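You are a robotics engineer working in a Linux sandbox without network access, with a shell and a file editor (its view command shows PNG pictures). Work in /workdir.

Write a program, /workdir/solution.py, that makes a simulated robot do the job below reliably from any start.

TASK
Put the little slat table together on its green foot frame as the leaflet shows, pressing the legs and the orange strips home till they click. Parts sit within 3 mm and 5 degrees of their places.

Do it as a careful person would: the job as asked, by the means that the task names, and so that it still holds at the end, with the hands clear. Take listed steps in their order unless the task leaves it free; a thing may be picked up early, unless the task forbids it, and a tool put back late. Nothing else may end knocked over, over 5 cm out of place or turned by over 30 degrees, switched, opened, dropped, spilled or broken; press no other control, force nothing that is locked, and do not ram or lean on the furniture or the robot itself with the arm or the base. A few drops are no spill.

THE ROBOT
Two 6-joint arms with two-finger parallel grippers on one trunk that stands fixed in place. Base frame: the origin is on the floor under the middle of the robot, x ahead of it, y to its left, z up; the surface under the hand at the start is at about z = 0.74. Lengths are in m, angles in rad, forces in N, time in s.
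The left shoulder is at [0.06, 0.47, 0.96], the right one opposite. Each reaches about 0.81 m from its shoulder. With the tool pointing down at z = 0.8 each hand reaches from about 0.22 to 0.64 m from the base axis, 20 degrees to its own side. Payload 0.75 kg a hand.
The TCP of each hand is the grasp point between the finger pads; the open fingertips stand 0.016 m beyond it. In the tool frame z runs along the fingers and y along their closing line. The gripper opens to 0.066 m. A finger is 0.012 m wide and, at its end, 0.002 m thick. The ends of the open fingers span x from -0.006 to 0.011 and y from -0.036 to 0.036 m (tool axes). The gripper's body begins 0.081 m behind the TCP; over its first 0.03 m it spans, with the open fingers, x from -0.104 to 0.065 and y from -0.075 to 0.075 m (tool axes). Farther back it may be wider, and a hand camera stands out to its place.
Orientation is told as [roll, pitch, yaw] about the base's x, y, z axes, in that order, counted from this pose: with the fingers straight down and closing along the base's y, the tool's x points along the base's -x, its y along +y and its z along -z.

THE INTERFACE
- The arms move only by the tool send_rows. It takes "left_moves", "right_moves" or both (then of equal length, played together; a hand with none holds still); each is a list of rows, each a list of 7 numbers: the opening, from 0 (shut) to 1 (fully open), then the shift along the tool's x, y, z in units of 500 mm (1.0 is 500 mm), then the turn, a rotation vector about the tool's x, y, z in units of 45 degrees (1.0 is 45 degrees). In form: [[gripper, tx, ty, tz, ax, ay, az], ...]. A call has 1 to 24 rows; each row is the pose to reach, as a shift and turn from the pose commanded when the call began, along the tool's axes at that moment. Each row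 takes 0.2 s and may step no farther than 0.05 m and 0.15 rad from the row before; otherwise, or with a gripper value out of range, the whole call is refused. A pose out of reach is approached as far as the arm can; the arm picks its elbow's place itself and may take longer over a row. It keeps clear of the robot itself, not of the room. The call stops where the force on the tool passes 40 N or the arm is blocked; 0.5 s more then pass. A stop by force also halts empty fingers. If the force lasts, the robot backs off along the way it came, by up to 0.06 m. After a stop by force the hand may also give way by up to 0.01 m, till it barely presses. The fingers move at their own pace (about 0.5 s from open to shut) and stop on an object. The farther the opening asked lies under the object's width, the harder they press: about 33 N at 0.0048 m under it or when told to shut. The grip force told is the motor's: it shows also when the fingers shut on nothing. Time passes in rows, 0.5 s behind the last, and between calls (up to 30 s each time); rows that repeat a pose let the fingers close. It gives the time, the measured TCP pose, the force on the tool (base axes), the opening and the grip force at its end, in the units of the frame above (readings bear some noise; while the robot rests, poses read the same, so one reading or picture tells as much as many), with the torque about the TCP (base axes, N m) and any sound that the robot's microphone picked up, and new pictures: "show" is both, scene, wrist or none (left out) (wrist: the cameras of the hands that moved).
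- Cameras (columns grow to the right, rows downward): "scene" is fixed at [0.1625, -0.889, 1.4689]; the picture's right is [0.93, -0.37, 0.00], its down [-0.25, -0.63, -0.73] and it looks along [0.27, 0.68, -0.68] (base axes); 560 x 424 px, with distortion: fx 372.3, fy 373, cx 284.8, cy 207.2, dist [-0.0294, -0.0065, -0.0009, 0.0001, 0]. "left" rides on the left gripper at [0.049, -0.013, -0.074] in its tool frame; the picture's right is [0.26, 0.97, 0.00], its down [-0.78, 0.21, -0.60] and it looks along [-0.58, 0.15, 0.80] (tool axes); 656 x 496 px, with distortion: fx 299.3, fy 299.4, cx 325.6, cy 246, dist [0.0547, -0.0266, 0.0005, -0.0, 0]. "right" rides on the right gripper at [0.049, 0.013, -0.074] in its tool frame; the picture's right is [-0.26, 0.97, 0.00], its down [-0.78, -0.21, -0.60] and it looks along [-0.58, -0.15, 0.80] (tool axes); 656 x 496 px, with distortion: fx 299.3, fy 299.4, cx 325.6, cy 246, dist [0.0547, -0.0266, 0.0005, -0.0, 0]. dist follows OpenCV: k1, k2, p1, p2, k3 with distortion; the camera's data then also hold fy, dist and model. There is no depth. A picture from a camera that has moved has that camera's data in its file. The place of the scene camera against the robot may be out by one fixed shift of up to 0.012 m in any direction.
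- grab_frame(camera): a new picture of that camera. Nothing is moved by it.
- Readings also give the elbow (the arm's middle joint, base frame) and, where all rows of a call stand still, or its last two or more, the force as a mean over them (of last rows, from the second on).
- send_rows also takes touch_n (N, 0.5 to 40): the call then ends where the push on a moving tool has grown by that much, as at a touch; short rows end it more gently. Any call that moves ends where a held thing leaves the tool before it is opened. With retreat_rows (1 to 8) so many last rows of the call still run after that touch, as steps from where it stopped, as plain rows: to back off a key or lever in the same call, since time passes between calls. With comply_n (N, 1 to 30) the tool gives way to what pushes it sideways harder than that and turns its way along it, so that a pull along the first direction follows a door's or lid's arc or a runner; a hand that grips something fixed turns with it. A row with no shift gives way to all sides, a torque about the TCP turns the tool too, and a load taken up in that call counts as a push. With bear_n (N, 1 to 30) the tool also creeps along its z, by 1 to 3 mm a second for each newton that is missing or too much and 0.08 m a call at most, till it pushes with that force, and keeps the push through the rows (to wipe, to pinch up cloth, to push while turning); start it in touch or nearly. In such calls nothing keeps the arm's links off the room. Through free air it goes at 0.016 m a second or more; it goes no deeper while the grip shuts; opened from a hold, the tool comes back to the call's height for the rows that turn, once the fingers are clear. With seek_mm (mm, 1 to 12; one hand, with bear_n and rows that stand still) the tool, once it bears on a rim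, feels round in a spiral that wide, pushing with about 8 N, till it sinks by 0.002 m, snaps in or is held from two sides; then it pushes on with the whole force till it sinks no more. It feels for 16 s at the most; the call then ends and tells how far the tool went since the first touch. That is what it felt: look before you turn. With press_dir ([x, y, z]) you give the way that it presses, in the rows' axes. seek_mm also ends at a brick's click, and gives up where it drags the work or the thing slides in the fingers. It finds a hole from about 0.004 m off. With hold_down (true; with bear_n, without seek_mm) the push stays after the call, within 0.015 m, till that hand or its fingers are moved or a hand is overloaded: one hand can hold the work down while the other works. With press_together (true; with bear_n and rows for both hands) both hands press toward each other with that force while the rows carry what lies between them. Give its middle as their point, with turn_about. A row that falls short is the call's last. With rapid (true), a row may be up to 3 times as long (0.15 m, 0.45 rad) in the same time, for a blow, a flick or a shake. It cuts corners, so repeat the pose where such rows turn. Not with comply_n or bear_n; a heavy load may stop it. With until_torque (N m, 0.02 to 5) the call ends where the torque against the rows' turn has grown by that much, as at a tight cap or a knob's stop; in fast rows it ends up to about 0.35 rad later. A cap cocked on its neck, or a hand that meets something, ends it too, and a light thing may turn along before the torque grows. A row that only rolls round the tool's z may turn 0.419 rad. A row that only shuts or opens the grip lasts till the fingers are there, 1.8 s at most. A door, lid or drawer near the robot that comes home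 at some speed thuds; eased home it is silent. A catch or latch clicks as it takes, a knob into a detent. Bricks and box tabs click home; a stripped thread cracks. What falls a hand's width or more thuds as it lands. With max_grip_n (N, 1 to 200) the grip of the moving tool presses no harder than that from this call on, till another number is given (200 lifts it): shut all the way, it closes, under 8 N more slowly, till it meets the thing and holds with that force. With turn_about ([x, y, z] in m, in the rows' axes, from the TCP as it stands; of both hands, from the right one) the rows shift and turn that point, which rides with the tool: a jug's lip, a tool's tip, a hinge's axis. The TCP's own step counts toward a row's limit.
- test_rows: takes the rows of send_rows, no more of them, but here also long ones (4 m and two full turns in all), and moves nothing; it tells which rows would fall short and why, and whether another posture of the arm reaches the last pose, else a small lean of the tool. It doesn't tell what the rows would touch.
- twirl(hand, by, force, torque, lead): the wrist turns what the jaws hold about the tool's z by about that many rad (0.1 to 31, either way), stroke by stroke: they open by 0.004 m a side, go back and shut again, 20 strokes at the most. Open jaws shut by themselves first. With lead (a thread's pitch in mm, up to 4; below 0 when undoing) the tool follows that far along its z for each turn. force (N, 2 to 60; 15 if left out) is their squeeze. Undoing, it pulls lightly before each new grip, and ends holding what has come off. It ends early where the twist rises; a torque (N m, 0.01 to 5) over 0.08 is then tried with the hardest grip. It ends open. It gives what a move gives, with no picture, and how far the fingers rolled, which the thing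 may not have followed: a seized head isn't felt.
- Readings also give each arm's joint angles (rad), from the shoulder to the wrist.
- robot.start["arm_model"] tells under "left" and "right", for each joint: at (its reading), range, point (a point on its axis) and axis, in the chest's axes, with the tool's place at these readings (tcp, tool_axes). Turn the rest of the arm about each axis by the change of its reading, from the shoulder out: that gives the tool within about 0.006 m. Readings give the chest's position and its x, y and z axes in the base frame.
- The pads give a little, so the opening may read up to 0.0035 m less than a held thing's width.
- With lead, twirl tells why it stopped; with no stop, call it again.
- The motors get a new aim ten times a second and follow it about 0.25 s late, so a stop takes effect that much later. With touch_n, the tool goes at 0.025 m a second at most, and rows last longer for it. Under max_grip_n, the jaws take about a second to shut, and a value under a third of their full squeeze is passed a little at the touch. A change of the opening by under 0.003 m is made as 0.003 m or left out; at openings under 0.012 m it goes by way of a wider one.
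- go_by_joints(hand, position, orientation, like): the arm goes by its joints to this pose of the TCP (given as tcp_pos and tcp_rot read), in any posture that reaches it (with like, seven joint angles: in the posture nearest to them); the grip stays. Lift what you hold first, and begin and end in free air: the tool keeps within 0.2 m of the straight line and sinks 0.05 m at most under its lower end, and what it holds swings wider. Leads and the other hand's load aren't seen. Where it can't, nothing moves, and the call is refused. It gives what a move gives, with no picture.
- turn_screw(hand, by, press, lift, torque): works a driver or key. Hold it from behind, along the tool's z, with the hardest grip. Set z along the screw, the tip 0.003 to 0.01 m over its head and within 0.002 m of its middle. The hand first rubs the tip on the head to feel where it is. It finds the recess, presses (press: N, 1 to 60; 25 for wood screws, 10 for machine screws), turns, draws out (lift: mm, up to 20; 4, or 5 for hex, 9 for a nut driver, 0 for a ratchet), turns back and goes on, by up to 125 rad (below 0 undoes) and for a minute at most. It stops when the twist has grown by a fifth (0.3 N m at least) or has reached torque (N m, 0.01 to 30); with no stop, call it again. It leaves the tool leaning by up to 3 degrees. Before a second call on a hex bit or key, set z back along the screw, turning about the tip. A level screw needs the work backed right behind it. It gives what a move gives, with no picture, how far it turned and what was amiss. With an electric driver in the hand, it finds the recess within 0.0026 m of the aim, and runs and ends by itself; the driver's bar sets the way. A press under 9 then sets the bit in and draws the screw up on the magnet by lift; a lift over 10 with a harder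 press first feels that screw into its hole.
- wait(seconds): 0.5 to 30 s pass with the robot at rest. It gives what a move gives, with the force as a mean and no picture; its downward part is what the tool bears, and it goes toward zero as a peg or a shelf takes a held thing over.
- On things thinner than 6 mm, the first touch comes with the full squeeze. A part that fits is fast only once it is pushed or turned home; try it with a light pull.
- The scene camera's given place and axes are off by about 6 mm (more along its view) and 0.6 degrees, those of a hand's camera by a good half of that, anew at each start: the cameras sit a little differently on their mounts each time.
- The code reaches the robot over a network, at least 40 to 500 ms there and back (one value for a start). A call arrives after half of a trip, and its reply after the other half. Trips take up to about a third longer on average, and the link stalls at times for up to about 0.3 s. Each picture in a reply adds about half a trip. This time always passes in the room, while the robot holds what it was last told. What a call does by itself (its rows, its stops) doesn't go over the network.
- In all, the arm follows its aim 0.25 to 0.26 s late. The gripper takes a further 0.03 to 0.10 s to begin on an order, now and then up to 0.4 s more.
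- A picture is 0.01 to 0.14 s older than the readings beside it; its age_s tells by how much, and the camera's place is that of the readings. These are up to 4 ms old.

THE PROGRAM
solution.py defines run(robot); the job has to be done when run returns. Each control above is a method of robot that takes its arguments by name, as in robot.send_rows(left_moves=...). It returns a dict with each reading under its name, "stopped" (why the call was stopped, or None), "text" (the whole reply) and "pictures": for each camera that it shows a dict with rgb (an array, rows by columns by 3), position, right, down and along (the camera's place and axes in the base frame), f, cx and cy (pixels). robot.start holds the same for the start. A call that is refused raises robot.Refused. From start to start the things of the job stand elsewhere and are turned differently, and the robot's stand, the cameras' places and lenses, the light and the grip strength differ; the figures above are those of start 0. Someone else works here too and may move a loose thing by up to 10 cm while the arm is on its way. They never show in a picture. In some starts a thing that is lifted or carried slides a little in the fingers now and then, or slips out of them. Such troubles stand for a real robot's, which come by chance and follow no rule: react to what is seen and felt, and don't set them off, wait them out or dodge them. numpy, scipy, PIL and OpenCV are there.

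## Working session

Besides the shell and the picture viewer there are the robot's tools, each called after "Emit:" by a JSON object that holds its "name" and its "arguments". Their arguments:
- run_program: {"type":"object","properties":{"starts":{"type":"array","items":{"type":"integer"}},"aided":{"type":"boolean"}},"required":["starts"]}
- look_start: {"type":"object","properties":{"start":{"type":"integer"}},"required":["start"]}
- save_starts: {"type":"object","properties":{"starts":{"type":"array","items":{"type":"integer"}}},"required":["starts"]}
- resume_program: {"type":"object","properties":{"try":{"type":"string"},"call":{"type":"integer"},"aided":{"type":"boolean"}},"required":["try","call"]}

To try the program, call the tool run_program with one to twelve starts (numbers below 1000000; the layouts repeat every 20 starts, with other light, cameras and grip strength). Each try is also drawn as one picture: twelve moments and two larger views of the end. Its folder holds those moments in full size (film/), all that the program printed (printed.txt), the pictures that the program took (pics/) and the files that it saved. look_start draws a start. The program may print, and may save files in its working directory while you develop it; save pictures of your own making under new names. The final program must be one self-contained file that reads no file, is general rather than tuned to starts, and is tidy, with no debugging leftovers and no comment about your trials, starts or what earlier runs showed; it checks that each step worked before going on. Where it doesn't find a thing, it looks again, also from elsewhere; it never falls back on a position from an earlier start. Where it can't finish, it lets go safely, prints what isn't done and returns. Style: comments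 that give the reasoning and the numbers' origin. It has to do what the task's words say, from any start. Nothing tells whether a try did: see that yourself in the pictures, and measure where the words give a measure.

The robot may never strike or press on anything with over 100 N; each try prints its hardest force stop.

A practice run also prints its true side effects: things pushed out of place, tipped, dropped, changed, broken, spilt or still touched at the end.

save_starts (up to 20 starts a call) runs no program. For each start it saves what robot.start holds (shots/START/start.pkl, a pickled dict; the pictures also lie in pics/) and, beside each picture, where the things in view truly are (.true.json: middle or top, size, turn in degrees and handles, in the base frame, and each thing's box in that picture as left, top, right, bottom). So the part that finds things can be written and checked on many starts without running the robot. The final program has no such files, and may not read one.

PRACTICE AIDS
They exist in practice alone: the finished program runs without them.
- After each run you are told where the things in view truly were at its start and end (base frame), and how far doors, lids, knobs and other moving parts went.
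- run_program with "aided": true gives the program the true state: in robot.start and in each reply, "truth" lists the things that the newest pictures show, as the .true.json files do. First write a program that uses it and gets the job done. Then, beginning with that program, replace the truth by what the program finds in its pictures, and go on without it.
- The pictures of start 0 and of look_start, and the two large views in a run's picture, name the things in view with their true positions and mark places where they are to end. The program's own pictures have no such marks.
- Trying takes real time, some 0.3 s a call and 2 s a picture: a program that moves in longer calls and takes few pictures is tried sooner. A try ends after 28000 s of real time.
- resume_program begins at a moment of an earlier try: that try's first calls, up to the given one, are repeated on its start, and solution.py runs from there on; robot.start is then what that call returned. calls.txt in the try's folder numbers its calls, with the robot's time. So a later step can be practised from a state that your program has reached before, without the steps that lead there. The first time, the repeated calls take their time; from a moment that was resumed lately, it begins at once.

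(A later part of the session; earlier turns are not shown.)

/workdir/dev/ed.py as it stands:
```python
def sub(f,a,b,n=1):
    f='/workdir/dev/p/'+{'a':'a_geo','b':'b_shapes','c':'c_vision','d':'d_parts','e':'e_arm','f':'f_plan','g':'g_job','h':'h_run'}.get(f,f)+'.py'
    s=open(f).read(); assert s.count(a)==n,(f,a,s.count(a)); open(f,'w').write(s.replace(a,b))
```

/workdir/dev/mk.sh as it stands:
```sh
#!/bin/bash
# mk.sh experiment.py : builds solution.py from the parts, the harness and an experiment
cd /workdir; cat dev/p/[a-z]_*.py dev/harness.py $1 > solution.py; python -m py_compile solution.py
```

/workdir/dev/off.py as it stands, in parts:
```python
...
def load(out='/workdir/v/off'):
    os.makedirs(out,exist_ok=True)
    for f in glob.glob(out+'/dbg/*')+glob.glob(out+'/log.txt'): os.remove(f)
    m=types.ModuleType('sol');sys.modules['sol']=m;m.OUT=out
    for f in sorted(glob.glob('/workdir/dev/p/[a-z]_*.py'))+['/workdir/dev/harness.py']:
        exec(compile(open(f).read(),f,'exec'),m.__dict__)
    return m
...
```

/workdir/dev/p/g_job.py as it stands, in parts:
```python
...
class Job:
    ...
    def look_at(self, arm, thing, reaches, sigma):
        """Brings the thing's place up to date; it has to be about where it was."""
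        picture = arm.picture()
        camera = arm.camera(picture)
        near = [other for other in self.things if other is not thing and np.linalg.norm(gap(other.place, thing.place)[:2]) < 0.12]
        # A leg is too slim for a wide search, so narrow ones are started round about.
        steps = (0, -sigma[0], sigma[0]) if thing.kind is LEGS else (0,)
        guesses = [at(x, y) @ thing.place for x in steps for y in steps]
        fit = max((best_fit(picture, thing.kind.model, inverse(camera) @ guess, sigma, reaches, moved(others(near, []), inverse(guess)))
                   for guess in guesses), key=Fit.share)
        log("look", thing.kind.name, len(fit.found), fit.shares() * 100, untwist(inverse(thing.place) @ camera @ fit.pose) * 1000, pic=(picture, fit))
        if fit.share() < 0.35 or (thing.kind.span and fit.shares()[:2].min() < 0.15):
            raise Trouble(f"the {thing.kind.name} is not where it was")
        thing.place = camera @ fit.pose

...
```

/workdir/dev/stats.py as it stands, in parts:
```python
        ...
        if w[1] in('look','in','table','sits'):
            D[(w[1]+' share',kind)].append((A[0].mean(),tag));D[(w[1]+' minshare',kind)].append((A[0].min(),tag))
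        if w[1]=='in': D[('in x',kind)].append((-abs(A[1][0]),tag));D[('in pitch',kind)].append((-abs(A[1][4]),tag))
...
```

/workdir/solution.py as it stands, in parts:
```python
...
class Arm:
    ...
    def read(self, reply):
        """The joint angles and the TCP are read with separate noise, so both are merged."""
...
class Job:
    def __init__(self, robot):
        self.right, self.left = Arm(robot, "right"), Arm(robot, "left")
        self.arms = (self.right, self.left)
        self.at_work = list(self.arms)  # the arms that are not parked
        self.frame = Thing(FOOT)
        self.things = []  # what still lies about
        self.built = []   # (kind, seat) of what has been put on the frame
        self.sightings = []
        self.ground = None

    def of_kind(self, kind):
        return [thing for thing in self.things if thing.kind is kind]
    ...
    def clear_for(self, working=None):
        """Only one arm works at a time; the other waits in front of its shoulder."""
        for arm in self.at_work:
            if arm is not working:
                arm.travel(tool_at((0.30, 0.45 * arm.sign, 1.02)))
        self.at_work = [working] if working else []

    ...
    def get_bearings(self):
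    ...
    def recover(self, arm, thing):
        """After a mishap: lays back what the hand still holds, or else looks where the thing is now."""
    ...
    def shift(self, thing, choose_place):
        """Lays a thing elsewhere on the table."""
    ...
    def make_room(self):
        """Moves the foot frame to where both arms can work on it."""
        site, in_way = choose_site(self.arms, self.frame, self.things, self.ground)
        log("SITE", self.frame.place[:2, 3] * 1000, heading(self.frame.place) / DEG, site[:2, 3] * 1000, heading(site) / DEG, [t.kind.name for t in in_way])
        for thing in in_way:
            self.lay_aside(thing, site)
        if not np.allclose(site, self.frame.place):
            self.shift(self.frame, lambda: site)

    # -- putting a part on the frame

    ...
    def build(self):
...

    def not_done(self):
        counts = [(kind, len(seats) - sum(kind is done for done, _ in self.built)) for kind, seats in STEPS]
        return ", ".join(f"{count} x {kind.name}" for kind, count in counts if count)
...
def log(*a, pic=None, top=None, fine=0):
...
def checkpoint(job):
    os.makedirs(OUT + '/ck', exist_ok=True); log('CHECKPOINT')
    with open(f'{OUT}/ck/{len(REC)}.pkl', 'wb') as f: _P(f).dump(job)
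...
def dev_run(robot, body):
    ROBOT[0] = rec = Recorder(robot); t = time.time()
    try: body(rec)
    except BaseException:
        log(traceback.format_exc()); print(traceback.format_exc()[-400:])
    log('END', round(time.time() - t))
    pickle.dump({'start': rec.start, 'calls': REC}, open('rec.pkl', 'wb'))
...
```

```bash
cd /workdir/dev; sed -i 's/fit.shares() \* 100/np.r_[fit.share(), fit.shares()] * 100/' p/g_job.py; sed -i "s/append((A\[0\].mean(),tag))/append((A[0][0],tag))/; s/append((A\[0\].min(),tag))/append((A[0][1:3].min(),tag))/" stats.py; cd ../runs; awk '{n=substr($1,2)+0} n>=143 && n<=200' 021_start315/log.txt | sed 's/  */ /g' | cut -c1-190
```

```text
#145 in hand leg 49 [60.0 50.0 83.3] [-0.7 -0.1 0.2 -4.1 1.0 -0.0] [031]
#145 table 45 [50.0 36.0 68.8] [-1.6 0.4 -0.0 -0.3 -0.2 9.2] [032]
#147 nudge [0 0 0] step [0.0 0.0 0.0 -9.2 -1.1 13.1] err [-0.5 4.3 -4.6 -2.9 12.0 -2.7] miss [2.2 1.2 2.0 7.1 -11.2 4.6] 
#148 nudge [0 0 0] step [0.0 0.0 0.0 5.3 -10.5 -0.4] err [-0.2 -0.1 -0.3 -3.7 10.5 0.6] miss [2.1 1.0 1.8 5.5 -10.9 5.2] 
#149 nudge [0 0 0] step [0.0 0.0 0.0 4.5 -10.0 -1.7] err [0.3 0.5 -11.8 -3.8 9.6 1.9] miss [-1.5 0.5 -2.7 4.0 0.7 5.3] 
#150 nudge [0 0 0] step [0.0 0.0 0.0 3.7 7.0 -1.2] err [0.1 0.0 0.1 1.3 -3.5 0.8] miss [-0.6 -0.4 -2.1 -0.3 -3.1 6.2] 
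#151 in hand leg 49 [60.0 50.0 81.0] [-0.1 0.0 0.0 0.9 -0.6 0.0] [033]
#151 table 43 [55.6 37.5 81.2] [0.1 -0.1 0.2 0.3 0.2 0.3] [034]
#152 nudge [0 1 0] step [0.0 4.4 0.0 -2.9 -0.8 0.2] err [0.1 2.5 -0.1 2.8 -0.8 0.1] miss [0.1 -0.6 1.6 -0.8 -8.1 6.6] 
#153 nudge [0 0 0] step [0.0 0.0 0.0 -3.6 -2.1 1.0] err [-0.1 1.4 0.3 -1.7 -3.5 -1.1] miss [-0.9 0.3 1.9 4.1 -3.9 4.9] 
#154 nudge [0 1 0] step [0.0 -4.0 0.0 2.1 6.2 0.7] err [-0.1 3.4 -0.4 -0.2 0.6 -0.5] miss [0.5 0.2 2.2 2.6 -9.9 6.0] 
#155 nudge [0 0 0] step [0.0 0.0 0.0 0.5 -4.2 -0.0] err [-0.0 -0.4 0.1 -0.1 -4.3 -0.0] miss [-1.5 -0.1 1.0 1.5 -1.3 5.7] 
#156 nudge [0 0 0] step [0.0 0.0 0.0 0.2 4.5 -0.2] err [-0.1 0.1 0.2 -2.7 7.7 0.2] miss [1.3 0.7 2.6 4.8 -13.5 5.8] 
#157 nudge [0 0 0] step [0.0 0.0 0.0 3.2 -8.0 -0.8] err [0.4 0.1 -5.4 -1.0 6.0 0.3] miss [-0.7 -0.0 0.2 2.6 -6.2 5.4] 
#158 nudge [0 0 0] step [0.0 0.0 0.0 -0.2 1.9 1.5] err [-0.1 0.0 0.0 0.7 -4.6 -1.0] miss [-1.3 -0.2 -0.1 1.5 -3.6 5.9] 
#159 nudge [0 0 0] step [0.0 0.0 0.0 -0.5 4.5 0.6] err [0.0 0.5 1.1 0.8 0.0 -0.5] miss [0.1 -0.1 1.2 1.7 -9.7 6.2] 
#159 hover [0.1 -0.1 -1.8 1.7 -9.7 6.2] 
#160 nudge [0 0 0] step [0.0 0.0 0.0 -0.8 -0.2 0.7] err [-0.1 0.1 -0.8 3.0 5.7 -0.5] miss [1.2 -0.4 -1.4 -0.2 -14.6 7.2] 
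#161 nudge [0 1 0] step [0.0 8.0 0.0 -3.2 -12.6 0.8] err [-0.1 -5.1 0.6 1.9 -9.9 -0.8] miss [-3.2 -0.5 -4.5 -0.3 4.4 5.9] 
#162 nudge [0 1 0] step [0.0 9.3 0.0 -1.7 5.6 0.6] err [-0.1 -8.7 -1.2 1.4 -4.3 -0.5] miss [-3.2 -0.4 -7.1 0.0 3.7 6.0] 
#163 nudge [0 1 0] step [0.0 13.7 0.0 -1.1 1.6 0.2] err [-0.1 -11.7 -3.9 1.1 0.4 -0.2] miss [-3.5 -0.4 -9.7 0.1 3.6 6.2] 
#163 engaged [-3.5 -0.4 -1.7 0.1 3.6 6.2] [-6.8 -11.2 7.4] 
#164 in hand leg 49 [60.0 50.0 83.3] [-0.0 0.0 -0.0 1.4 -0.5 0.0] [035]
#164 table 42 [44.4 39.1 81.2] [0.0 -0.2 0.1 0.2 0.3 0.2] [036]
#164 holes [3.7 0.4 1.5 3.7 0.4 1.5] 
#165 nudge [0 1 0] step [0.0 12.9 0.0 -0.4 4.4 -2.0] err [0.3 -12.7 -0.3 -0.4 -5.1 1.1] miss [-3.9 -0.5 -9.7 0.1 4.7 5.1] 
#166 nudge [0 0 1] step [0.0 0.0 30.5 -2.7 -23.3 2.2] err [0.2 -5.3 -13.9 0.6 -1.2 -3.4] miss [-5.4 -0.5 -9.5 1.7 18.0 2.2] 
#166 engaged [-5.4 -0.5 -1.5 1.7 18.0 2.2] [2.8 6.2 6.1] 
#167 in hand leg 49 [60.0 50.0 83.3] [-0.1 -0.0 0.1 1.4 7.1 -0.0] [037]
#167 table 42 [44.4 39.1 87.5] [-0.1 -0.2 0.2 0.3 0.2 0.7] [038]
#167 holes [5.3 0.3 1.4 5.3 0.3 1.4] 
#169 in hand leg 49 [60.0 62.5 81.0] [0.0 0.0 0.1 1.7 7.1 -0.0] [039]
#169 table 44 [44.4 40.0 87.5] [0.2 -0.2 0.2 0.3 0.3 -0.0] [040]
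#170 nudge [0 0 0] step [0.0 0.0 0.0 -5.7 -1.6 1.9] err [0.1 0.4 0.1 2.1 -0.2 -2.9] miss [0.0 -0.4 -0.3 0.2 -8.0 -0.5] 
#170 hover [0.0 -0.4 -3.3 0.2 -8.0 -0.5] 
#171 nudge [0 1 0] step [0.0 5.8 0.0 -3.2 -5.5 4.6] err [-0.2 -2.9 -0.6 -7.2 -2.1 9.9] miss [-1.5 1.0 -2.6 1.4 -2.1 8.2] 
#172 nudge [0 1 0] step [0.0 7.7 0.0 7.6 -1.1 -10.3] err [-0.0 -2.8 -0.4 1.3 -3.2 0.8] miss [-1.6 -0.3 -2.5 -1.7 -2.9 2.7] 
#173 nudge [0 1 0] step [0.0 7.5 0.0 -1.3 -0.4 -0.9] err [0.1 -6.7 0.4 1.5 -2.3 -0.1] miss [-1.9 -0.5 -4.8 -1.4 -1.4 1.7] 
#174 nudge [0 1 0] step [0.0 11.1 0.0 -2.3 -1.9 1.2] err [0.0 -10.0 -0.1 3.2 -3.0 -3.4] miss [-2.8 -0.7 -7.4 -1.2 2.4 -0.1] 
#174 engaged [-2.8 -0.7 0.6 -1.2 2.4 -0.1] [-3.7 -5.8 5.5] 
#175 in hand leg 49 [60.0 50.0 85.7] [0.1 -0.0 0.0 -0.2 12.1 -0.0] [041]
#175 table 43 [50.0 36.0 87.5] [-0.4 0.0 0.1 0.2 0.3 0.3] [042]
#175 holes [2.1 0.2 -0.8 2.1 0.2 -0.8] 
#176 nudge [0 0 1] step [0.0 0.0 26.5 -2.3 -27.8 1.8] err [-0.4 0.0 -10.5 -2.4 4.7 -3.1] miss [-2.4 0.7 -3.5 3.8 -2.7 -3.0] 
#177 nudge [0 1 0] step [0.0 3.9 0.0 5.0 5.8 0.1] err [0.2 -3.3 2.0 2.1 -1.7 0.2] miss [-0.7 -0.5 -1.7 -2.7 -9.7 -0.6] 
#177 engaged [-0.7 -0.5 6.3 -2.7 -9.7 -0.6] [-3.5 -5.5 1.4] 
#178 in hand leg 49 [60.0 50.0 81.0] [-0.4 0.0 0.1 -1.9 16.7 0.0] [043]
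#178 table 45 [50.0 37.0 75.0] [0.0 -0.9 -0.0 0.2 0.1 1.5] [044]
#178 holes [0.5 0.1 -6.1 0.5 0.1 -6.1] 
#180 push 5 [-0.1 -0.2 -0.1] [1.1 1.9 7.1] 
#181 push 9 [-0.2 -0.6 -0.3] [-1.3 -0.2 10.6] 
#182 SOUND ['heard: snap'] 
#182 push 13 [-0.7 -1.1 -1.4] [5.1 8.6 13.8] 
#183 push 17 [-0.8 -1.1 -1.2] [5.2 9.2 17.8] 
#186 CHECKPOINT 
#186 HOLD leg 1.7 right [-3.8 -436.3] 
#188 look leg 79 [75.0 73.3 93.1] [-0.3 -1.5 0.3 -1.5 -0.4 -0.0] [045]
#190 look leg 79 [76.9 64.3 94.8] [-0.5 0.7 0.2 1.4 -0.8 -0.0] [046]
#192 look leg 79 [53.8 21.4 93.1] [0.5 -0.3 -0.1 -0.7 0.2 0.0] [047]
#193 nudge [0 1 0] step [0.0 9.3 0.0 -6.2 -0.0 7.6] err [0.1 2.5 -0.0 5.0 -1.4 -7.4] miss [-1.1 -0.2 -1.0 -0.0 -4.4 4.3] 
#194 nudge [1 0 0] step [3.2 0.0 0.0 -11.8 3.5 16.7] err [-1.1 0.1 0.0 -0.5 -1.5 -0.6] miss [-0.4 -0.2 -0.7 -3.0 2.2 -0.0] 
#195 nudge [0 0 0] step [0.0 0.0 0.0 1.8 0.1 -1.4] err [0.1 -0.2 -0.2 -1.6 -0.8 1.3] miss [-0.3 -0.5 -0.6 -1.9 2.5 -0.1] 
#196 gripped 14.3 [-0.2 -0.8 -0.5 -0.4 3.0 -0.2] 
#199 in hand leg 55 [50.0 76.9 94.7] [-0.1 -0.1 0.1 -7.1 2.7 -0.0] [048]
#199 table 64 [53.8 61.0 81.2] [0.5 0.8 -0.0 0.0 0.1 -5.2] [049]
```

```bash
cd /workdir/dev; cat > p/h_run.py <<'E'


def run(robot):
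    job = Job(robot)
    try:
        job.get_bearings()
        job.make_room()
        job.build()
    except Exception as trouble:  # whatever went wrong, the hands are to end empty and clear
        print(f"Giving up: {trouble}. Not fitted: {job.not_done()}.")
        log("GAVE UP", traceback.format_exc()[-600:])
    job.stand_down()
E
python - <<'E'
from ed import sub
sub('g','''    def not_done(self):''','''    def stand_down(self):
        for thing in (self.frame, *self.things):
            if thing.held is not None:
                with suppress(Trouble):
                    self.recover(self.at_work[0], thing)
        with suppress(Trouble):
            self.clear_for()

    def not_done(self):''')
sub('g','''        self.sightings = []

    def find_again''','''        self.sightings = []
        checkpoint(self)

    def find_again''')
sub('g','''            self.shift(self.frame, lambda: site)
''','''            self.shift(self.frame, lambda: site)
        checkpoint(self)
''')
E
cat > xa.py <<'E'
_run = run
def run(robot): dev_run(robot, _run)
E
cat > final.py <<'E'
# builds the final file: the parts without their log and checkpoint lines
import glob,re,sys
src=open('/workdir/dev/head.txt').read()+''.join(open(f).read() for f in sorted(glob.glob('/workdir/dev/p/[a-z]_*.py')))
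src=''.join(l for l in src.splitlines(True) if not re.match(r'\s*(log|checkpoint)\(',l))
open(sys.argv[1] if len(sys.argv)>1 else '/workdir/solution.py','w').write(src);compile(src,'s','exec')
E
echo '"""x"""' > head.txt; python final.py /tmp/final.py; ./mk.sh dev/xa.py; grep -c . /tmp/final.py
```

```text
1319
```

Emit:
{"name": "run_program", "arguments": {"starts": [307,308,309,317,318,319,320,321,324,327,330,333], "aided": true}}

```text
start 307: the program ran to its end; ended at 814 s after 572 calls; force stops 0; side effects: none; picture: runs/022_start307/film.png
truly, at the start (base frame, m): foot frame middle [0.435, -0.07, 0.757], turned -90.0 degrees; pegged rail middle [0.347, -0.526, 0.754], turned -44.0 degrees; pegged rail middle [0.325, -0.307, 0.754], turned -122.0 degrees; dark slat middle [0.417, 0.287, 0.756], turned -8.0 degrees; pale slat middle [0.425, 0.336, 0.756], turned -8.0 degrees; pale slat middle [0.41, 0.237, 0.756], turned -8.0 degrees; pale slat middle [0.403, 0.188, 0.756], turned -8.0 degrees; pale slat middle [0.389, 0.089, 0.756], turned -8.0 degrees; dark slat middle [0.396, 0.138, 0.756], turned -8.0 degrees; table leg middle [0.528, -0.287, 0.797], turned -93.0 degrees; table leg middle [0.525, -0.337, 0.797], turned -93.0 degrees; table leg middle [0.522, -0.387, 0.797], turned -93.0 degrees; table leg middle [0.519, -0.437, 0.797], turned -93.0 degrees; keeper strip middle [0.518, -0.209, 0.746], turned 90.0 degrees; keeper strip middle [0.64, -0.429, 0.746], turned -151.0 degrees; slat rest middle [0.407, 0.213, 0.746], turned -98.0 degrees
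truly, at the end (base frame, m): foot frame middle [0.379, -0.106, 0.757], turned -60.0 degrees; pegged rail middle [0.332, -0.023, 0.856], turned -60.0 degrees; pegged rail middle [0.427, -0.187, 0.856], turned 120.0 degrees; dark slat middle [0.453, -0.062, 0.861], turned -60.0 degrees; pale slat middle [0.394, -0.096, 0.861], turned -60.0 degrees; pale slat middle [0.424, -0.079, 0.861], turned -60.0 degrees; pale slat middle [0.336, -0.131, 0.861], turned -60.0 degrees; pale slat middle [0.365, -0.113, 0.861], turned -59.0 degrees; dark slat middle [0.306, -0.148, 0.861], turned -59.0 degrees; table leg middle [0.368, -0.222, 0.803], turned -76.0 degrees; table leg middle [0.273, -0.058, 0.803], turned -59.0 degrees; table leg middle [0.486, -0.154, 0.803], turned -90.0 degrees; keeper strip middle [0.332, -0.023, 0.871], turned 121.0 degrees; keeper strip middle [0.427, -0.187, 0.871], turned -59.0 degrees; leg holder middle [0.522, -0.363, 0.753], turned -93.0 degrees; slat rest middle [0.407, 0.213, 0.746], turned -98.0 degrees

start 308: the program ran to its end; ended at 936 s after 677 calls; force stops 0; side effects: none; picture: runs/022_start308/film.png
truly, at the start (base frame, m): foot frame middle [0.518, 0.019, 0.757], turned -105.0 degrees; pegged rail middle [0.329, -0.157, 0.754], turned -80.0 degrees; pegged rail middle [0.369, -0.278, 0.754], turned -95.0 degrees; dark slat middle [0.401, 0.4, 0.756], turned 11.0 degrees; pale slat middle [0.392, 0.45, 0.756], turned 11.0 degrees; pale slat middle [0.411, 0.351, 0.756], turned 11.0 degrees; pale slat middle [0.42, 0.302, 0.756], turned 11.0 degrees; pale slat middle [0.439, 0.204, 0.756], turned 11.0 degrees; dark slat middle [0.43, 0.253, 0.756], turned 11.0 degrees; table leg middle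 [0.563, -0.187, 0.797], turned -97.0 degrees; table leg middle [0.557, -0.237, 0.797], turned -97.0 degrees; table leg middle [0.55, -0.286, 0.797], turned -97.0 degrees; table leg middle [0.544, -0.336, 0.797], turned -97.0 degrees; keeper strip middle [0.39, -0.443, 0.746], turned 82.0 degrees; keeper strip middle [0.377, -0.366, 0.746], turned -92.0 degrees; slat rest middle [0.416, 0.327, 0.746], turned -79.0 degrees
truly, at the end (base frame, m): foot frame middle [0.357, 0.012, 0.757], turned 162.0 degrees; pegged rail middle [0.448, -0.018, 0.856], turned -18.0 degrees; pegged rail middle [0.267, 0.041, 0.856], turned -18.0 degrees; dark slat middle [0.331, -0.07, 0.861], turned -18.0 degrees; pale slat middle [0.341, -0.037, 0.861], turned -19.0 degrees; pale slat middle [0.352, -0.005, 0.861], turned -19.0 degrees; pale slat middle [0.363, 0.027, 0.861], turned -18.0 degrees; pale slat middle [0.374, 0.059, 0.861], turned 162.0 degrees; dark slat middle [0.384, 0.091, 0.861], turned -18.0 degrees; table leg middle [0.469, 0.047, 0.803], turned -49.0 degrees; table leg middle [0.288, 0.107, 0.803], turned -38.0 degrees; keeper strip middle [0.448, -0.018, 0.871], turned 162.0 degrees; keeper strip middle [0.267, 0.041, 0.871], turned -19.0 degrees; slat rest middle [0.416, 0.327, 0.746], turned -79.0 degrees; leg holder middle [0.548, -0.267, 0.753], turned -99.0 degrees

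start 309: the program ran to its end; ended at 699 s after 551 calls; force stops 0; side effects: none; picture: runs/022_start309/film.png
truly, at the start (base frame, m): foot frame middle [0.376, 0.03, 0.757], turned -114.0 degrees; pegged rail middle [0.291, -0.159, 0.754], turned -85.0 degrees; pegged rail middle [0.293, -0.26, 0.754], turned -90.0 degrees; dark slat middle [0.324, 0.408, 0.756], turned -1.0 degrees; pale slat middle [0.325, 0.458, 0.756], turned -1.0 degrees; pale slat middle [0.323, 0.358, 0.756], turned -1.0 degrees; pale slat middle [0.322, 0.308, 0.756], turned -1.0 degrees; pale slat middle [0.321, 0.208, 0.756], turned -1.0 degrees; dark slat middle [0.322, 0.258, 0.756], turned -1.0 degrees; table leg middle [0.476, -0.16, 0.797], turned -91.0 degrees; table leg middle [0.475, -0.21, 0.797], turned -91.0 degrees; table leg middle [0.474, -0.26, 0.797], turned -91.0 degrees; table leg middle [0.474, -0.31, 0.797], turned -91.0 degrees; keeper strip middle [0.291, -0.217, 0.746], turned -94.0 degrees; keeper strip middle [0.377, -0.42, 0.746], turned -107.0 degrees; slat rest middle [0.323, 0.333, 0.746], turned -91.0 degrees
truly, at the end (base frame, m): foot frame middle [0.377, 0.012, 0.757], turned -30.0 degrees; pegged rail middle [0.459, -0.036, 0.856], turned 150.0 degrees; pegged rail middle [0.294, 0.059, 0.856], turned 150.0 degrees; dark slat middle [0.42, 0.085, 0.861], turned -30.0 degrees; pale slat middle [0.386, 0.026, 0.861], turned -30.0 degrees; pale slat middle [0.369, -0.003, 0.861], turned -30.0 degrees; pale slat middle [0.35, -0.033, 0.861], turned -30.0 degrees; pale slat middle [0.403, 0.056, 0.861], turned -30.0 degrees; dark slat middle [0.334, -0.062, 0.861], turned -30.0 degrees; table leg middle [0.493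, 0.024, 0.803], turned -32.0 degrees; table leg middle [0.328, 0.119, 0.803], turned -16.0 degrees; keeper strip middle [0.294, 0.059, 0.871], turned 150.0 degrees; keeper strip middle [0.459, -0.036, 0.871], turned -30.0 degrees; slat rest middle [0.323, 0.333, 0.746], turned -91.0 degrees; leg holder middle [0.475, -0.235, 0.753], turned -91.0 degrees

start 317: the program ran to its end; ended at 637 s after 495 calls; force stops 0; side effects: none; picture: runs/022_start317/film.png
truly, at the start (base frame, m): foot frame middle [0.412, -0.018, 0.757], turned 20.0 degrees; pegged rail middle [0.288, -0.207, 0.754], turned -101.0 degrees; pegged rail middle [0.3, -0.353, 0.754], turned -97.0 degrees; dark slat middle [0.436, 0.373, 0.756], turned -11.0 degrees; pale slat middle [0.445, 0.422, 0.756], turned -11.0 degrees; pale slat middle [0.427, 0.323, 0.756], turned -11.0 degrees; pale slat middle [0.417, 0.274, 0.756], turned -11.0 degrees; pale slat middle [0.398, 0.176, 0.756], turned -11.0 degrees; dark slat middle [0.408, 0.225, 0.756], turned -11.0 degrees; table leg middle [0.541, -0.211, 0.797], turned -99.0 degrees; table leg middle [0.533, -0.26, 0.797], turned -99.0 degrees; table leg middle [0.525, -0.31, 0.797], turned -99.0 degrees; table leg middle [0.517, -0.359, 0.797], turned -99.0 degrees; keeper strip middle [0.341, -0.274, 0.746], turned -89.0 degrees; keeper strip middle [0.312, -0.471, 0.746], turned 71.0 degrees; slat rest middle [0.422, 0.299, 0.746], turned -101.0 degrees
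truly, at the end (base frame, m): foot frame middle [0.359, -0.016, 0.757], turned -30.0 degrees; pegged rail middle [0.441, -0.064, 0.856], turned 150.0 degrees; pegged rail middle [0.277, 0.031, 0.856], turned -30.0 degrees; dark slat middle [0.316, -0.09, 0.861], turned -30.0 degrees; pale slat middle [0.332, -0.061, 0.861], turned -30.0 degrees; pale slat middle [0.368, -0.003, 0.861], turned -30.0 degrees; pale slat middle [0.35, -0.031, 0.861], turned -30.0 degrees; pale slat middle [0.384, 0.027, 0.861], turned 150.0 degrees; dark slat middle [0.402, 0.056, 0.861], turned -30.0 degrees; table leg middle [0.242, -0.027, 0.803], turned -32.0 degrees; table leg middle [0.311, 0.091, 0.803], turned -73.0 degrees; table leg middle [0.475, -0.005, 0.803], turned -90.0 degrees; keeper strip middle [0.441, -0.064, 0.871], turned -31.0 degrees; keeper strip middle [0.277, 0.031, 0.872], turned 150.0 degrees; slat rest middle [0.422, 0.299, 0.746], turned -101.0 degrees; leg holder middle [0.528, -0.286, 0.753], turned -99.0 degrees

start 318: the program ran to its end; ended at 614 s after 499 calls; force stops 0; side effects: none; picture: runs/022_start318/film.png
truly, at the start (base frame, m): foot frame middle [0.382, -0.126, 0.757], turned -99.0 degrees; pegged rail middle [0.279, -0.36, 0.754], turned -88.0 degrees; pegged rail middle [0.304, -0.433, 0.754], turned -90.0 degrees; dark slat middle [0.409, 0.275, 0.756], turned -13.0 degrees; pale slat middle [0.42, 0.324, 0.756], turned -13.0 degrees; pale slat middle [0.397, 0.227, 0.756], turned -13.0 degrees; pale slat middle [0.386, 0.178, 0.756], turned -13.0 degrees; pale slat middle [0.363, 0.081, 0.756], turned -13.0 degrees; dark slat middle [0.374, 0.129, 0.756], turned -13.0 degrees; table leg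 middle [0.478, -0.306, 0.797], turned -85.0 degrees; table leg middle [0.482, -0.356, 0.797], turned -85.0 degrees; table leg middle [0.486, -0.406, 0.797], turned -85.0 degrees; table leg middle [0.49, -0.456, 0.797], turned -85.0 degrees; keeper strip middle [0.314, -0.56, 0.746], turned 80.0 degrees; keeper strip middle [0.261, -0.495, 0.746], turned -97.0 degrees; leg holder middle [0.484, -0.381, 0.753], turned -85.0 degrees
truly, at the end (base frame, m): foot frame middle [0.338, -0.104, 0.757], turned -71.0 degrees; pegged rail middle [0.369, -0.193, 0.856], turned -71.0 degrees; pegged rail middle [0.308, -0.014, 0.856], turned -71.0 degrees; dark slat middle [0.259, -0.131, 0.861], turned -71.0 degrees; pale slat middle [0.323, -0.109, 0.861], turned -71.0 degrees; pale slat middle [0.354, -0.098, 0.861], turned -71.0 degrees; pale slat middle [0.387, -0.086, 0.861], turned -71.0 degrees; pale slat middle [0.291, -0.12, 0.861], turned -71.0 degrees; dark slat middle [0.418, -0.076, 0.861], turned -71.0 degrees; table leg middle [0.304, -0.216, 0.803], turned -56.0 degrees; table leg middle [0.243, -0.036, 0.803], turned -41.0 degrees; table leg middle [0.433, -0.172, 0.803], turned -102.0 degrees; keeper strip middle [0.369, -0.193, 0.871], turned 109.0 degrees; keeper strip middle [0.308, -0.014, 0.871], turned -71.0 degrees; leg holder middle [0.482, -0.381, 0.753], turned -86.0 degrees; slat rest middle [0.392, 0.202, 0.746], turned -103.0 degrees

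start 319: the program ran to its end; ended at 662 s after 501 calls; force stops 0; side effects: none; picture: runs/022_start319/film.png
truly, at the start (base frame, m): foot frame middle [0.414, 0.071, 0.757], turned -80.0 degrees; pegged rail middle [0.322, -0.111, 0.754], turned -83.0 degrees; pegged rail middle [0.337, -0.249, 0.754], turned -83.0 degrees; dark slat middle [0.329, 0.462, 0.756], turned 4.0 degrees; pale slat middle [0.326, 0.512, 0.756], turned 4.0 degrees; pale slat middle [0.332, 0.412, 0.756], turned 4.0 degrees; pale slat middle [0.335, 0.363, 0.756], turned 4.0 degrees; pale slat middle [0.342, 0.263, 0.756], turned 4.0 degrees; dark slat middle [0.338, 0.313, 0.756], turned 4.0 degrees; table leg middle [0.515, -0.133, 0.797], turned -86.0 degrees; table leg middle [0.519, -0.183, 0.797], turned -86.0 degrees; table leg middle [0.523, -0.232, 0.797], turned -86.0 degrees; table leg middle [0.526, -0.282, 0.797], turned -86.0 degrees; keeper strip middle [0.275, -0.188, 0.746], turned -91.0 degrees; keeper strip middle [0.341, -0.379, 0.746], turned -121.0 degrees; leg holder middle [0.521, -0.208, 0.753], turned -86.0 degrees
truly, at the end (base frame, m): foot frame middle [0.342, 0.064, 0.757], turned -20.0 degrees; pegged rail middle [0.253, 0.095, 0.856], turned -20.0 degrees; pegged rail middle [0.431, 0.03, 0.856], turned -20.0 degrees; dark slat middle [0.372, 0.142, 0.861], turned -20.0 degrees; pale slat middle [0.349, 0.078, 0.861], turned -20.0 degrees; pale slat middle [0.337, 0.047, 0.861], turned -20.0 degrees; pale slat middle [0.325, 0.014, 0.861], turned -20.0 degrees; pale slat middle [0.36, 0.11, 0.861], turned 160.0 degrees; dark slat middle [0.313, -0.018, 0.861], turned -20.0 degrees; table leg middle [0.454,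 0.095, 0.803], turned -21.0 degrees; table leg middle [0.276, 0.16, 0.803], turned -5.0 degrees; keeper strip middle [0.431, 0.03, 0.871], turned 160.0 degrees; keeper strip middle [0.253, 0.095, 0.872], turned -20.0 degrees; slat rest middle [0.334, 0.387, 0.746], turned -86.0 degrees; leg holder middle [0.519, -0.209, 0.753], turned -85.0 degrees

start 320: the program ran to its end; ended at 718 s after 583 calls; force stops 0; side effects: none; picture: runs/022_start320/film.png
truly, at the start (base frame, m): foot frame middle [0.511, -0.075, 0.757], turned 13.0 degrees; pegged rail middle [0.389, -0.305, 0.754], turned -111.0 degrees; pegged rail middle [0.454, -0.521, 0.754], turned -73.0 degrees; dark slat middle [0.516, 0.328, 0.756], turned -2.0 degrees; pale slat middle [0.518, 0.378, 0.756], turned -2.0 degrees; pale slat middle [0.515, 0.278, 0.756], turned -2.0 degrees; pale slat middle [0.513, 0.228, 0.756], turned -2.0 degrees; pale slat middle [0.51, 0.128, 0.756], turned -2.0 degrees; dark slat middle [0.511, 0.178, 0.756], turned -2.0 degrees; table leg middle [0.607, -0.28, 0.797], turned -112.0 degrees; table leg middle [0.588, -0.326, 0.797], turned -112.0 degrees; table leg middle [0.57, -0.373, 0.797], turned -112.0 degrees; table leg middle [0.551, -0.419, 0.797], turned -112.0 degrees; keeper strip middle [0.297, -0.06, 0.746], turned 26.0 degrees; keeper strip middle [0.296, -0.527, 0.746], turned -7.0 degrees; leg holder middle [0.579, -0.35, 0.753], turned -112.0 degrees
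truly, at the end (base frame, m): foot frame middle [0.374, -0.076, 0.757], turned 120.0 degrees; pegged rail middle [0.421, -0.159, 0.856], turned 120.0 degrees; pegged rail middle [0.326, 0.005, 0.856], turned -60.0 degrees; dark slat middle [0.299, -0.12, 0.861], turned -60.0 degrees; pale slat middle [0.33, -0.103, 0.861], turned -60.0 degrees; pale slat middle [0.359, -0.086, 0.861], turned -60.0 degrees; pale slat middle [0.417, -0.051, 0.861], turned -60.0 degrees; pale slat middle [0.389, -0.069, 0.861], turned -60.0 degrees; dark slat middle [0.447, -0.036, 0.861], turned -60.0 degrees; table leg middle [0.363, -0.193, 0.803], turned -91.0 degrees; table leg middle [0.48, -0.124, 0.803], turned -91.0 degrees; keeper strip middle [0.326, 0.005, 0.871], turned -60.0 degrees; keeper strip middle [0.421, -0.159, 0.871], turned 120.0 degrees; leg holder middle [0.576, -0.35, 0.753], turned -112.0 degrees; slat rest middle [0.514, 0.253, 0.746], turned -92.0 degrees

start 321: the program ran to its end; ended at 707 s after 528 calls; force stops 0; side effects: none; picture: runs/022_start321/film.png
truly, at the start (base frame, m): foot frame middle [0.398, 0.109, 0.757], turned 109.0 degrees; pegged rail middle [0.368, -0.08, 0.754], turned -100.0 degrees; pegged rail middle [0.372, -0.224, 0.754], turned -84.0 degrees; dark slat middle [0.387, 0.499, 0.756], turned -6.0 degrees; pale slat middle [0.392, 0.549, 0.756], turned -6.0 degrees; pale slat middle [0.381, 0.449, 0.756], turned -6.0 degrees; pale slat middle [0.376, 0.4, 0.756], turned -6.0 degrees; pale slat middle [0.365, 0.3, 0.756], turned -6.0 degrees; dark slat middle [0.371, 0.35, 0.756], turned -6.0 degrees; table leg middle [0.587, -0.094, 0.797], turned -100.0 degrees; table leg middle [0.578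, -0.143, 0.797], turned -100.0 degrees; table leg middle [0.569, -0.192, 0.797], turned -100.0 degrees; table leg middle [0.56, -0.242, 0.797], turned -100.0 degrees; keeper strip middle [0.384, -0.169, 0.746], turned -90.0 degrees; keeper strip middle [0.419, -0.402, 0.746], turned -6.0 degrees; slat rest middle [0.379, 0.424, 0.746], turned -96.0 degrees
truly, at the end (base frame, m): foot frame middle [0.389, 0.021, 0.757], turned 149.0 degrees; pegged rail middle [0.47, -0.029, 0.856], turned -31.0 degrees; pegged rail middle [0.307, 0.069, 0.856], turned -31.0 degrees; dark slat middle [0.345, -0.052, 0.861], turned -31.0 degrees; pale slat middle [0.363, -0.025, 0.861], turned -31.0 degrees; pale slat middle [0.415, 0.064, 0.861], turned -31.0 degrees; pale slat middle [0.397, 0.034, 0.861], turned -31.0 degrees; pale slat middle [0.38, 0.005, 0.861], turned -31.0 degrees; dark slat middle [0.433, 0.094, 0.861], turned -31.0 degrees; table leg middle [0.342, 0.128, 0.803], turned -88.0 degrees; table leg middle [0.505, 0.03, 0.803], turned -116.0 degrees; keeper strip middle [0.307, 0.069, 0.872], turned -31.0 degrees; keeper strip middle [0.47, -0.029, 0.871], turned -31.0 degrees; slat rest middle [0.379, 0.424, 0.746], turned -96.0 degrees

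start 324: the program ran to its end; ended at 857 s after 585 calls; force stops 0; side effects: none; picture: runs/022_start324/film.png
truly, at the start (base frame, m): foot frame middle [0.469, -0.09, 0.757], turned -92.0 degrees; pegged rail middle [0.42, -0.258, 0.754], turned -90.0 degrees; pegged rail middle [0.557, -0.565, 0.754], turned 85.0 degrees; dark slat middle [0.414, 0.287, 0.756], turned 11.0 degrees; pale slat middle [0.404, 0.336, 0.756], turned 11.0 degrees; pale slat middle [0.424, 0.238, 0.756], turned 11.0 degrees; pale slat middle [0.433, 0.189, 0.756], turned 11.0 degrees; pale slat middle [0.453, 0.09, 0.756], turned 11.0 degrees; dark slat middle [0.443, 0.139, 0.756], turned 11.0 degrees; table leg middle [0.625, -0.303, 0.797], turned -85.0 degrees; table leg middle [0.629, -0.352, 0.797], turned -85.0 degrees; table leg middle [0.633, -0.402, 0.797], turned -85.0 degrees; table leg middle [0.637, -0.452, 0.797], turned -85.0 degrees; keeper strip middle [0.477, -0.356, 0.746], turned -114.0 degrees; keeper strip middle [0.451, -0.447, 0.746], turned -99.0 degrees; slat rest middle [0.428, 0.213, 0.746], turned -79.0 degrees
truly, at the end (base frame, m): foot frame middle [0.44, -0.128, 0.757], turned -62.0 degrees; pegged rail middle [0.396, -0.045, 0.856], turned -62.0 degrees; pegged rail middle [0.486, -0.212, 0.856], turned 118.0 degrees; dark slat middle [0.365, -0.169, 0.861], turned -62.0 degrees; pale slat middle [0.396, -0.152, 0.861], turned 118.0 degrees; pale slat middle [0.457, -0.12, 0.861], turned -62.0 degrees; pale slat middle [0.486, -0.105, 0.861], turned -62.0 degrees; pale slat middle [0.427, -0.136, 0.861], turned -62.0 degrees; dark slat middle [0.517, -0.089, 0.861], turned -62.0 degrees; table leg middle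 [0.425, -0.244, 0.803], turned -76.0 degrees; table leg middle [0.336, -0.076, 0.803], turned -33.0 degrees; table leg middle [0.456, -0.012, 0.803], turned -48.0 degrees; table leg middle [0.545, -0.18, 0.803], turned -64.0 degrees; keeper strip middle [0.486, -0.212, 0.871], turned 118.0 degrees; keeper strip middle [0.396, -0.045, 0.871], turned -62.0 degrees; slat rest middle [0.428, 0.213, 0.746], turned -79.0 degrees

start 327: the program ran to its end; ended at 740 s after 538 calls; force stops 0; side effects: none; picture: runs/022_start327/film.png
truly, at the start (base frame, m): foot frame middle [0.435, -0.07, 0.757], turned -90.0 degrees; pegged rail middle [0.347, -0.526, 0.754], turned -44.0 degrees; pegged rail middle [0.325, -0.307, 0.754], turned -122.0 degrees; dark slat middle [0.417, 0.287, 0.756], turned -8.0 degrees; pale slat middle [0.425, 0.336, 0.756], turned -8.0 degrees; pale slat middle [0.41, 0.237, 0.756], turned -8.0 degrees; pale slat middle [0.403, 0.188, 0.756], turned -8.0 degrees; pale slat middle [0.389, 0.089, 0.756], turned -8.0 degrees; dark slat middle [0.396, 0.138, 0.756], turned -8.0 degrees; table leg middle [0.528, -0.287, 0.797], turned -93.0 degrees; table leg middle [0.525, -0.337, 0.797], turned -93.0 degrees; table leg middle [0.522, -0.387, 0.797], turned -93.0 degrees; table leg middle [0.519, -0.437, 0.797], turned -93.0 degrees; keeper strip middle [0.518, -0.209, 0.746], turned 90.0 degrees; keeper strip middle [0.64, -0.429, 0.746], turned -151.0 degrees; slat rest middle [0.407, 0.213, 0.746], turned -98.0 degrees
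truly, at the end (base frame, m): foot frame middle [0.377, -0.108, 0.757], turned -59.0 degrees; pegged rail middle [0.329, -0.026, 0.856], turned -59.0 degrees; pegged rail middle [0.426, -0.189, 0.856], turned 121.0 degrees; dark slat middle [0.451, -0.064, 0.861], turned -59.0 degrees; pale slat middle [0.392, -0.098, 0.861], turned -59.0 degrees; pale slat middle [0.362, -0.116, 0.861], turned -59.0 degrees; pale slat middle [0.333, -0.135, 0.861], turned -59.0 degrees; pale slat middle [0.422, -0.081, 0.861], turned -59.0 degrees; dark slat middle [0.304, -0.152, 0.861], turned -59.0 degrees; table leg middle [0.367, -0.224, 0.803], turned -76.0 degrees; table leg middle [0.484, -0.155, 0.803], turned -90.0 degrees; keeper strip middle [0.329, -0.026, 0.871], turned 121.0 degrees; keeper strip middle [0.426, -0.189, 0.871], turned -59.0 degrees; leg holder middle [0.522, -0.363, 0.753], turned -93.0 degrees; slat rest middle [0.407, 0.213, 0.746], turned -98.0 degrees

start 330: the program ran to its end; ended at 694 s after 557 calls; force stops 0; side effects: none; picture: runs/022_start330/film.png
truly, at the start (base frame, m): foot frame middle [0.481, 0.018, 0.757], turned -100.0 degrees; pegged rail middle [0.398, -0.156, 0.754], turned -89.0 degrees; pegged rail middle [0.416, -0.504, 0.754], turned 102.0 degrees; dark slat middle [0.52, 0.398, 0.756], turned -15.0 degrees; pale slat middle [0.533, 0.446, 0.756], turned -15.0 degrees; pale slat middle [0.507, 0.349, 0.756], turned -15.0 degrees; pale slat middle [0.494, 0.301, 0.756], turned -15.0 degrees; pale slat middle [0.467, 0.205, 0.756], turned -15.0 degrees; dark slat middle [0.48, 0.253, 0.756], turned -15.0 degrees; table leg middle [0.568, -0.211, 0.797], turned -76.0 degrees; table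 leg middle [0.58, -0.26, 0.797], turned -76.0 degrees; table leg middle [0.592, -0.308, 0.797], turned -76.0 degrees; table leg middle [0.604, -0.357, 0.797], turned -76.0 degrees; keeper strip middle [0.415, -0.27, 0.746], turned -63.0 degrees; keeper strip middle [0.407, -0.4, 0.746], turned -64.0 degrees; slat rest middle [0.5, 0.325, 0.746], turned -105.0 degrees
truly, at the end (base frame, m): foot frame middle [0.447, 0.009, 0.757], turned -30.0 degrees; pegged rail middle [0.529, -0.039, 0.856], turned -30.0 degrees; pegged rail middle [0.365, 0.056, 0.856], turned 150.0 degrees; dark slat middle [0.404, -0.065, 0.861], turned -30.0 degrees; pale slat middle [0.421, -0.035, 0.861], turned -30.0 degrees; pale slat middle [0.455, 0.023, 0.861], turned -30.0 degrees; pale slat middle [0.439, -0.007, 0.861], turned -30.0 degrees; pale slat middle [0.472, 0.053, 0.861], turned -30.0 degrees; dark slat middle [0.49, 0.082, 0.861], turned -30.0 degrees; table leg middle [0.564, 0.021, 0.803], turned -2.0 degrees; table leg middle [0.399, 0.115, 0.803], turned 2.0 degrees; table leg middle [0.496, -0.097, 0.803], turned -42.0 degrees; keeper strip middle [0.529, -0.039, 0.871], turned -30.0 degrees; keeper strip middle [0.365, 0.056, 0.872], turned -30.0 degrees; slat rest middle [0.5, 0.325, 0.746], turned -105.0 degrees; leg holder middle [0.584, -0.284, 0.753], turned -76.0 degrees

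start 333: the program ran to its end; ended at 690 s after 511 calls; force stops 0; side effects: none; picture: runs/022_start333/film.png
truly, at the start (base frame, m): foot frame middle [0.339, -0.071, 0.757], turned -13.0 degrees; pegged rail middle [0.32, -0.249, 0.754], turned -100.0 degrees; pegged rail middle [0.299, -0.368, 0.754], turned -89.0 degrees; dark slat middle [0.345, 0.351, 0.756], turned 14.0 degrees; pale slat middle [0.333, 0.399, 0.756], turned 14.0 degrees; pale slat middle [0.357, 0.302, 0.756], turned 14.0 degrees; pale slat middle [0.369, 0.254, 0.756], turned 14.0 degrees; pale slat middle [0.393, 0.156, 0.756], turned 14.0 degrees; dark slat middle [0.381, 0.205, 0.756], turned 14.0 degrees; table leg middle [0.527, -0.291, 0.797], turned -91.0 degrees; table leg middle [0.527, -0.341, 0.797], turned -91.0 degrees; table leg middle [0.526, -0.391, 0.797], turned -91.0 degrees; table leg middle [0.526, -0.441, 0.797], turned -91.0 degrees; keeper strip middle [0.278, -0.317, 0.746], turned -91.0 degrees; keeper strip middle [0.267, -0.499, 0.746], turned 166.0 degrees; slat rest middle [0.363, 0.278, 0.746], turned -76.0 degrees
truly, at the end (base frame, m): foot frame middle [0.325, -0.056, 0.757], turned 111.0 degrees; pegged rail middle [0.358, -0.145, 0.856], turned 111.0 degrees; pegged rail middle [0.291, 0.033, 0.856], turned -70.0 degrees; dark slat middle [0.245, -0.085, 0.861], turned -69.0 degrees; pale slat middle [0.309, -0.062, 0.861], turned -69.0 degrees; pale slat middle [0.34, -0.051, 0.861], turned -70.0 degrees; pale slat middle [0.373, -0.038, 0.861], turned -69.0 degrees; pale slat middle [0.277, -0.074, 0.861], turned 111.0 degrees; dark slat middle [0.404, -0.026, 0.861], turned -69.0 degrees; table leg middle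 [0.295, -0.168, 0.803], turned -53.0 degrees; table leg middle [0.228, 0.01, 0.803], turned -40.0 degrees; keeper strip middle [0.291, 0.033, 0.871], turned 111.0 degrees; keeper strip middle [0.358, -0.145, 0.871], turned -69.0 degrees; slat rest middle [0.363, 0.278, 0.746], turned -76.0 degrees; leg holder middle [0.525, -0.366, 0.753], turned -91.0 degrees
```

```bash
cd /workdir/runs; cat > ../dev/tr.sh <<'E'
cd /workdir/runs; grep -E "TROUBLE|STOPPED|again|pop|spot|GAVE|thud" $1/log.txt | sed 's/; the commanded pose is now the measured one//; s/..._start//; s/.log.txt//; s/the [a-z]* arm stopped: stopped in//' | grep -v "STOPPED.*left the tool" | cut -c1-150
E
bash ../dev/tr.sh '022_*'; python ../dev/stats.py '022_*' | grep -E " share|holes|sits off|minshare.*(strip|rail|pale|dark)" | grep -v -E "^(in|table|sits) minshare"; python - <<'E'
import pickle
r=pickle.load(open('022_start330/rec.pkl','rb'))['calls']
for n,k,x in r[::-1]:
    if x.get('truth'): print(n,str(x['truth'])[:900]);break
E
```

```text
307:#52 spot 324 0.6 [515.0 -550.0] 
308:#180 TROUBLE the leg does not go onto its seat 
308:#271 TROUBLE the foot frame is not where it was 
308:#295 again foot frame [365.0 10.5 739.3 2.8 -0.4 2794.2] [082]
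309:#408 TROUBLE  row 1 (left hand): the held thing left the tool 
309:#414 again pale slat [327.5 453.5 752.8 2.4 4.6 -24.1] [112]
317:#198 TROUBLE  row 4 (right hand): the held thing left the tool 
317:#205 again rail [291.4 -204.0 740.6 -7.7 -4.2 2945.5] [046]
318:#35 spot 87 9.7 [380.0 -505.0] 
320:#35 spot 217 0.7 [410.0 -385.0] 
320:#59 TROUBLE the foot frame is not where it was 
320:#65 again foot frame [430.1 -38.3 740.1 0.9 -5.4 202.9] [010]
320:#225 TROUBLE  row 4 (right hand): the held thing left the tool 
320:#231 again rail [447.6 -519.4 740.4 -3.8 -4.0 265.2] [055]
320:#279 TROUBLE  row 1 (right hand): the held thing left the tool 
320:#285 again rail [385.3 -306.9 741.1 0.2 -11.8 2800.8] [071]
321:#37 spot 99 0.8 [410.0 -280.0] 
324:#35 spot 31 0.3 [500.0 -505.0] 
327:#35 spot 321 0.6 [515.0 -550.0] 
holes xy       dark   n 25 [0.8 1.2 1.6] 307 #332 -2.7]
holes xy       leg    n 65 [0.8 3.8 5.2] 308 #233 3.3]
holes xy       pale   n 53 [0.7 1.1 2.7] 324 #420 0.1]
holes xy       rail   n 32 [0.6 2.5 3.3] 324 #240 0.8]
holes xy       strip  n 26 [0.7 1.1 1.4] 309 #533 -1.9]
holes z        dark   n 25 [5.2 3.8 1.9] 307 #357 -1.9]
holes z        leg    n 65 [7.1 2.5 3.3] 308 #233 3.3]
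holes z        pale   n 53 [5.7 3.3 0.2] 324 #417 0.2]
holes z        rail   n 32 [6. 0. 1.] 324 #237 0.7]
holes z        strip  n 26 [2.2 1.  0.5] 327 #522 -2.0]
in share       dark   n 73 [74.8 69.3 59.4] 317 #303 [085]
in share       foot   n 12 [57.5 51.  45. ] 330 #50 [005]
in share       leg    n175 [73.1 59.1 29.1] 309 #162 [031]
in share       pale   n151 [86.9 78.  60.1] 330 #444 [124]
in share       rail   n 84 [80.1 74.  67. ] 330 #253 [056]
in share       strip  n 78 [83.6 65.  55.9] 330 #497 [139]
look minshare  dark   n 72 [61.3 58.7 53.6] 319 #287 [077]
look minshare  pale   n147 [92.9 82.7 72.2] 309 #402 [110]
look minshare  rail   n 87 [83.5 65.2 51.7] 320 #291 [074]
look minshare  strip  n 84 [90.7 65.6 59.4] 330 #462 [133]
look share     dark   n 72 [74.1 68.1 62.9] 319 #291 [079]
look share     foot   n 38 [63.3 56.3  2.5] 320 #59 [007]
look share     leg    n150 [79.2 67.  50.3] 308 #103 [017]
look share     pale   n147 [95.3 90.  83.9] 309 #402 [110]
look share     rail   n 87 [86.8 72.4 59.3] 309 #271 [055]
look share     strip  n 84 [93.3 79.5 71. ] 319 #428 [134]
sits off       dark   n 24 [0.8 1.2 1.4] 320 #380 [104]
sits off       pale   n 48 [0.9 1.5 2.1] 327 #450 [135]
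sits off       rail   n 24 [1.2 1.7 2.5] 318 #263 [069]
sits share     dark   n 24 [75.6 61.8 57.7] 327 #297 [080]
sits share     pale   n 48 [87.1 75.2 63.6] 307 #395 [103]
sits share     rail   n 24 [82.3 77.2 71. ] 320 #322 [082]
sits share     strip  n 24 [91.6 75.4 69.6] 307 #561 [158]
table share    dark   n 97 [74.  60.8 51.6] 333 #300 [079]
table share    leg    n175 [63.3 39.5 20.5] 308 #271 [074]
table share    pale   n199 [62.  49.7 37.2] 327 #450 [134]
table share    rail   n106 [68.7 59.5 50.9] 307 #291 [067]
table share    strip  n 98 [66.7 56.8 46.4] 308 #663 [217]
send_rows [{'name': 'foot frame', 'centre': [0.447, 0.009, 0.757], 'size': [0.216, 0.2, 0.034], 'yaw': -30.0, 'tilt': 0, 'foot_top_z': [0.74, 0.774]}, {'name': 'pegged rail', 'centre': [0.529, -0.039, 0.856], 'size': [0.022, 0.204, 0.028], 'yaw': -30.0, 'tilt': 0, 'foot_top_z': [0.842, 0.87]}, {'name': 'pegged rail', 'centre': [0.365, 0.056, 0.856], 'size': [0.022, 0.204, 0.028], 'yaw': 150.0, 'tilt': 0, 'foot_top_z': [0.842, 0.87]}, {'name': 'dark slat', 'centre': [0.404, -0.065, 0.861], 'size': [0.24, 0.03, 0.008], 'yaw': -30.0, 'tilt': 0, 'foot_top_z': [0.857, 0.865]}, {'name': 'pale slat', 'centre': [0.421, -0.035, 0.861], 'size': [0.24, 0.03, 0.008], 'yaw': -30.0, 'tilt': 0, 'foot_top_z': [0.857, 0.865]}, {'name': 'pale slat', 'centre': [0.455, 0.023, 0.861], 'size': [0.24, 0.03, 0.008], 'yaw': -30.0, 'tilt': 0, 'foot_top_z': [0.857, 0.865]}, {'name': 'pale slat', 'centre': [0.439, -0.007, 0.
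```

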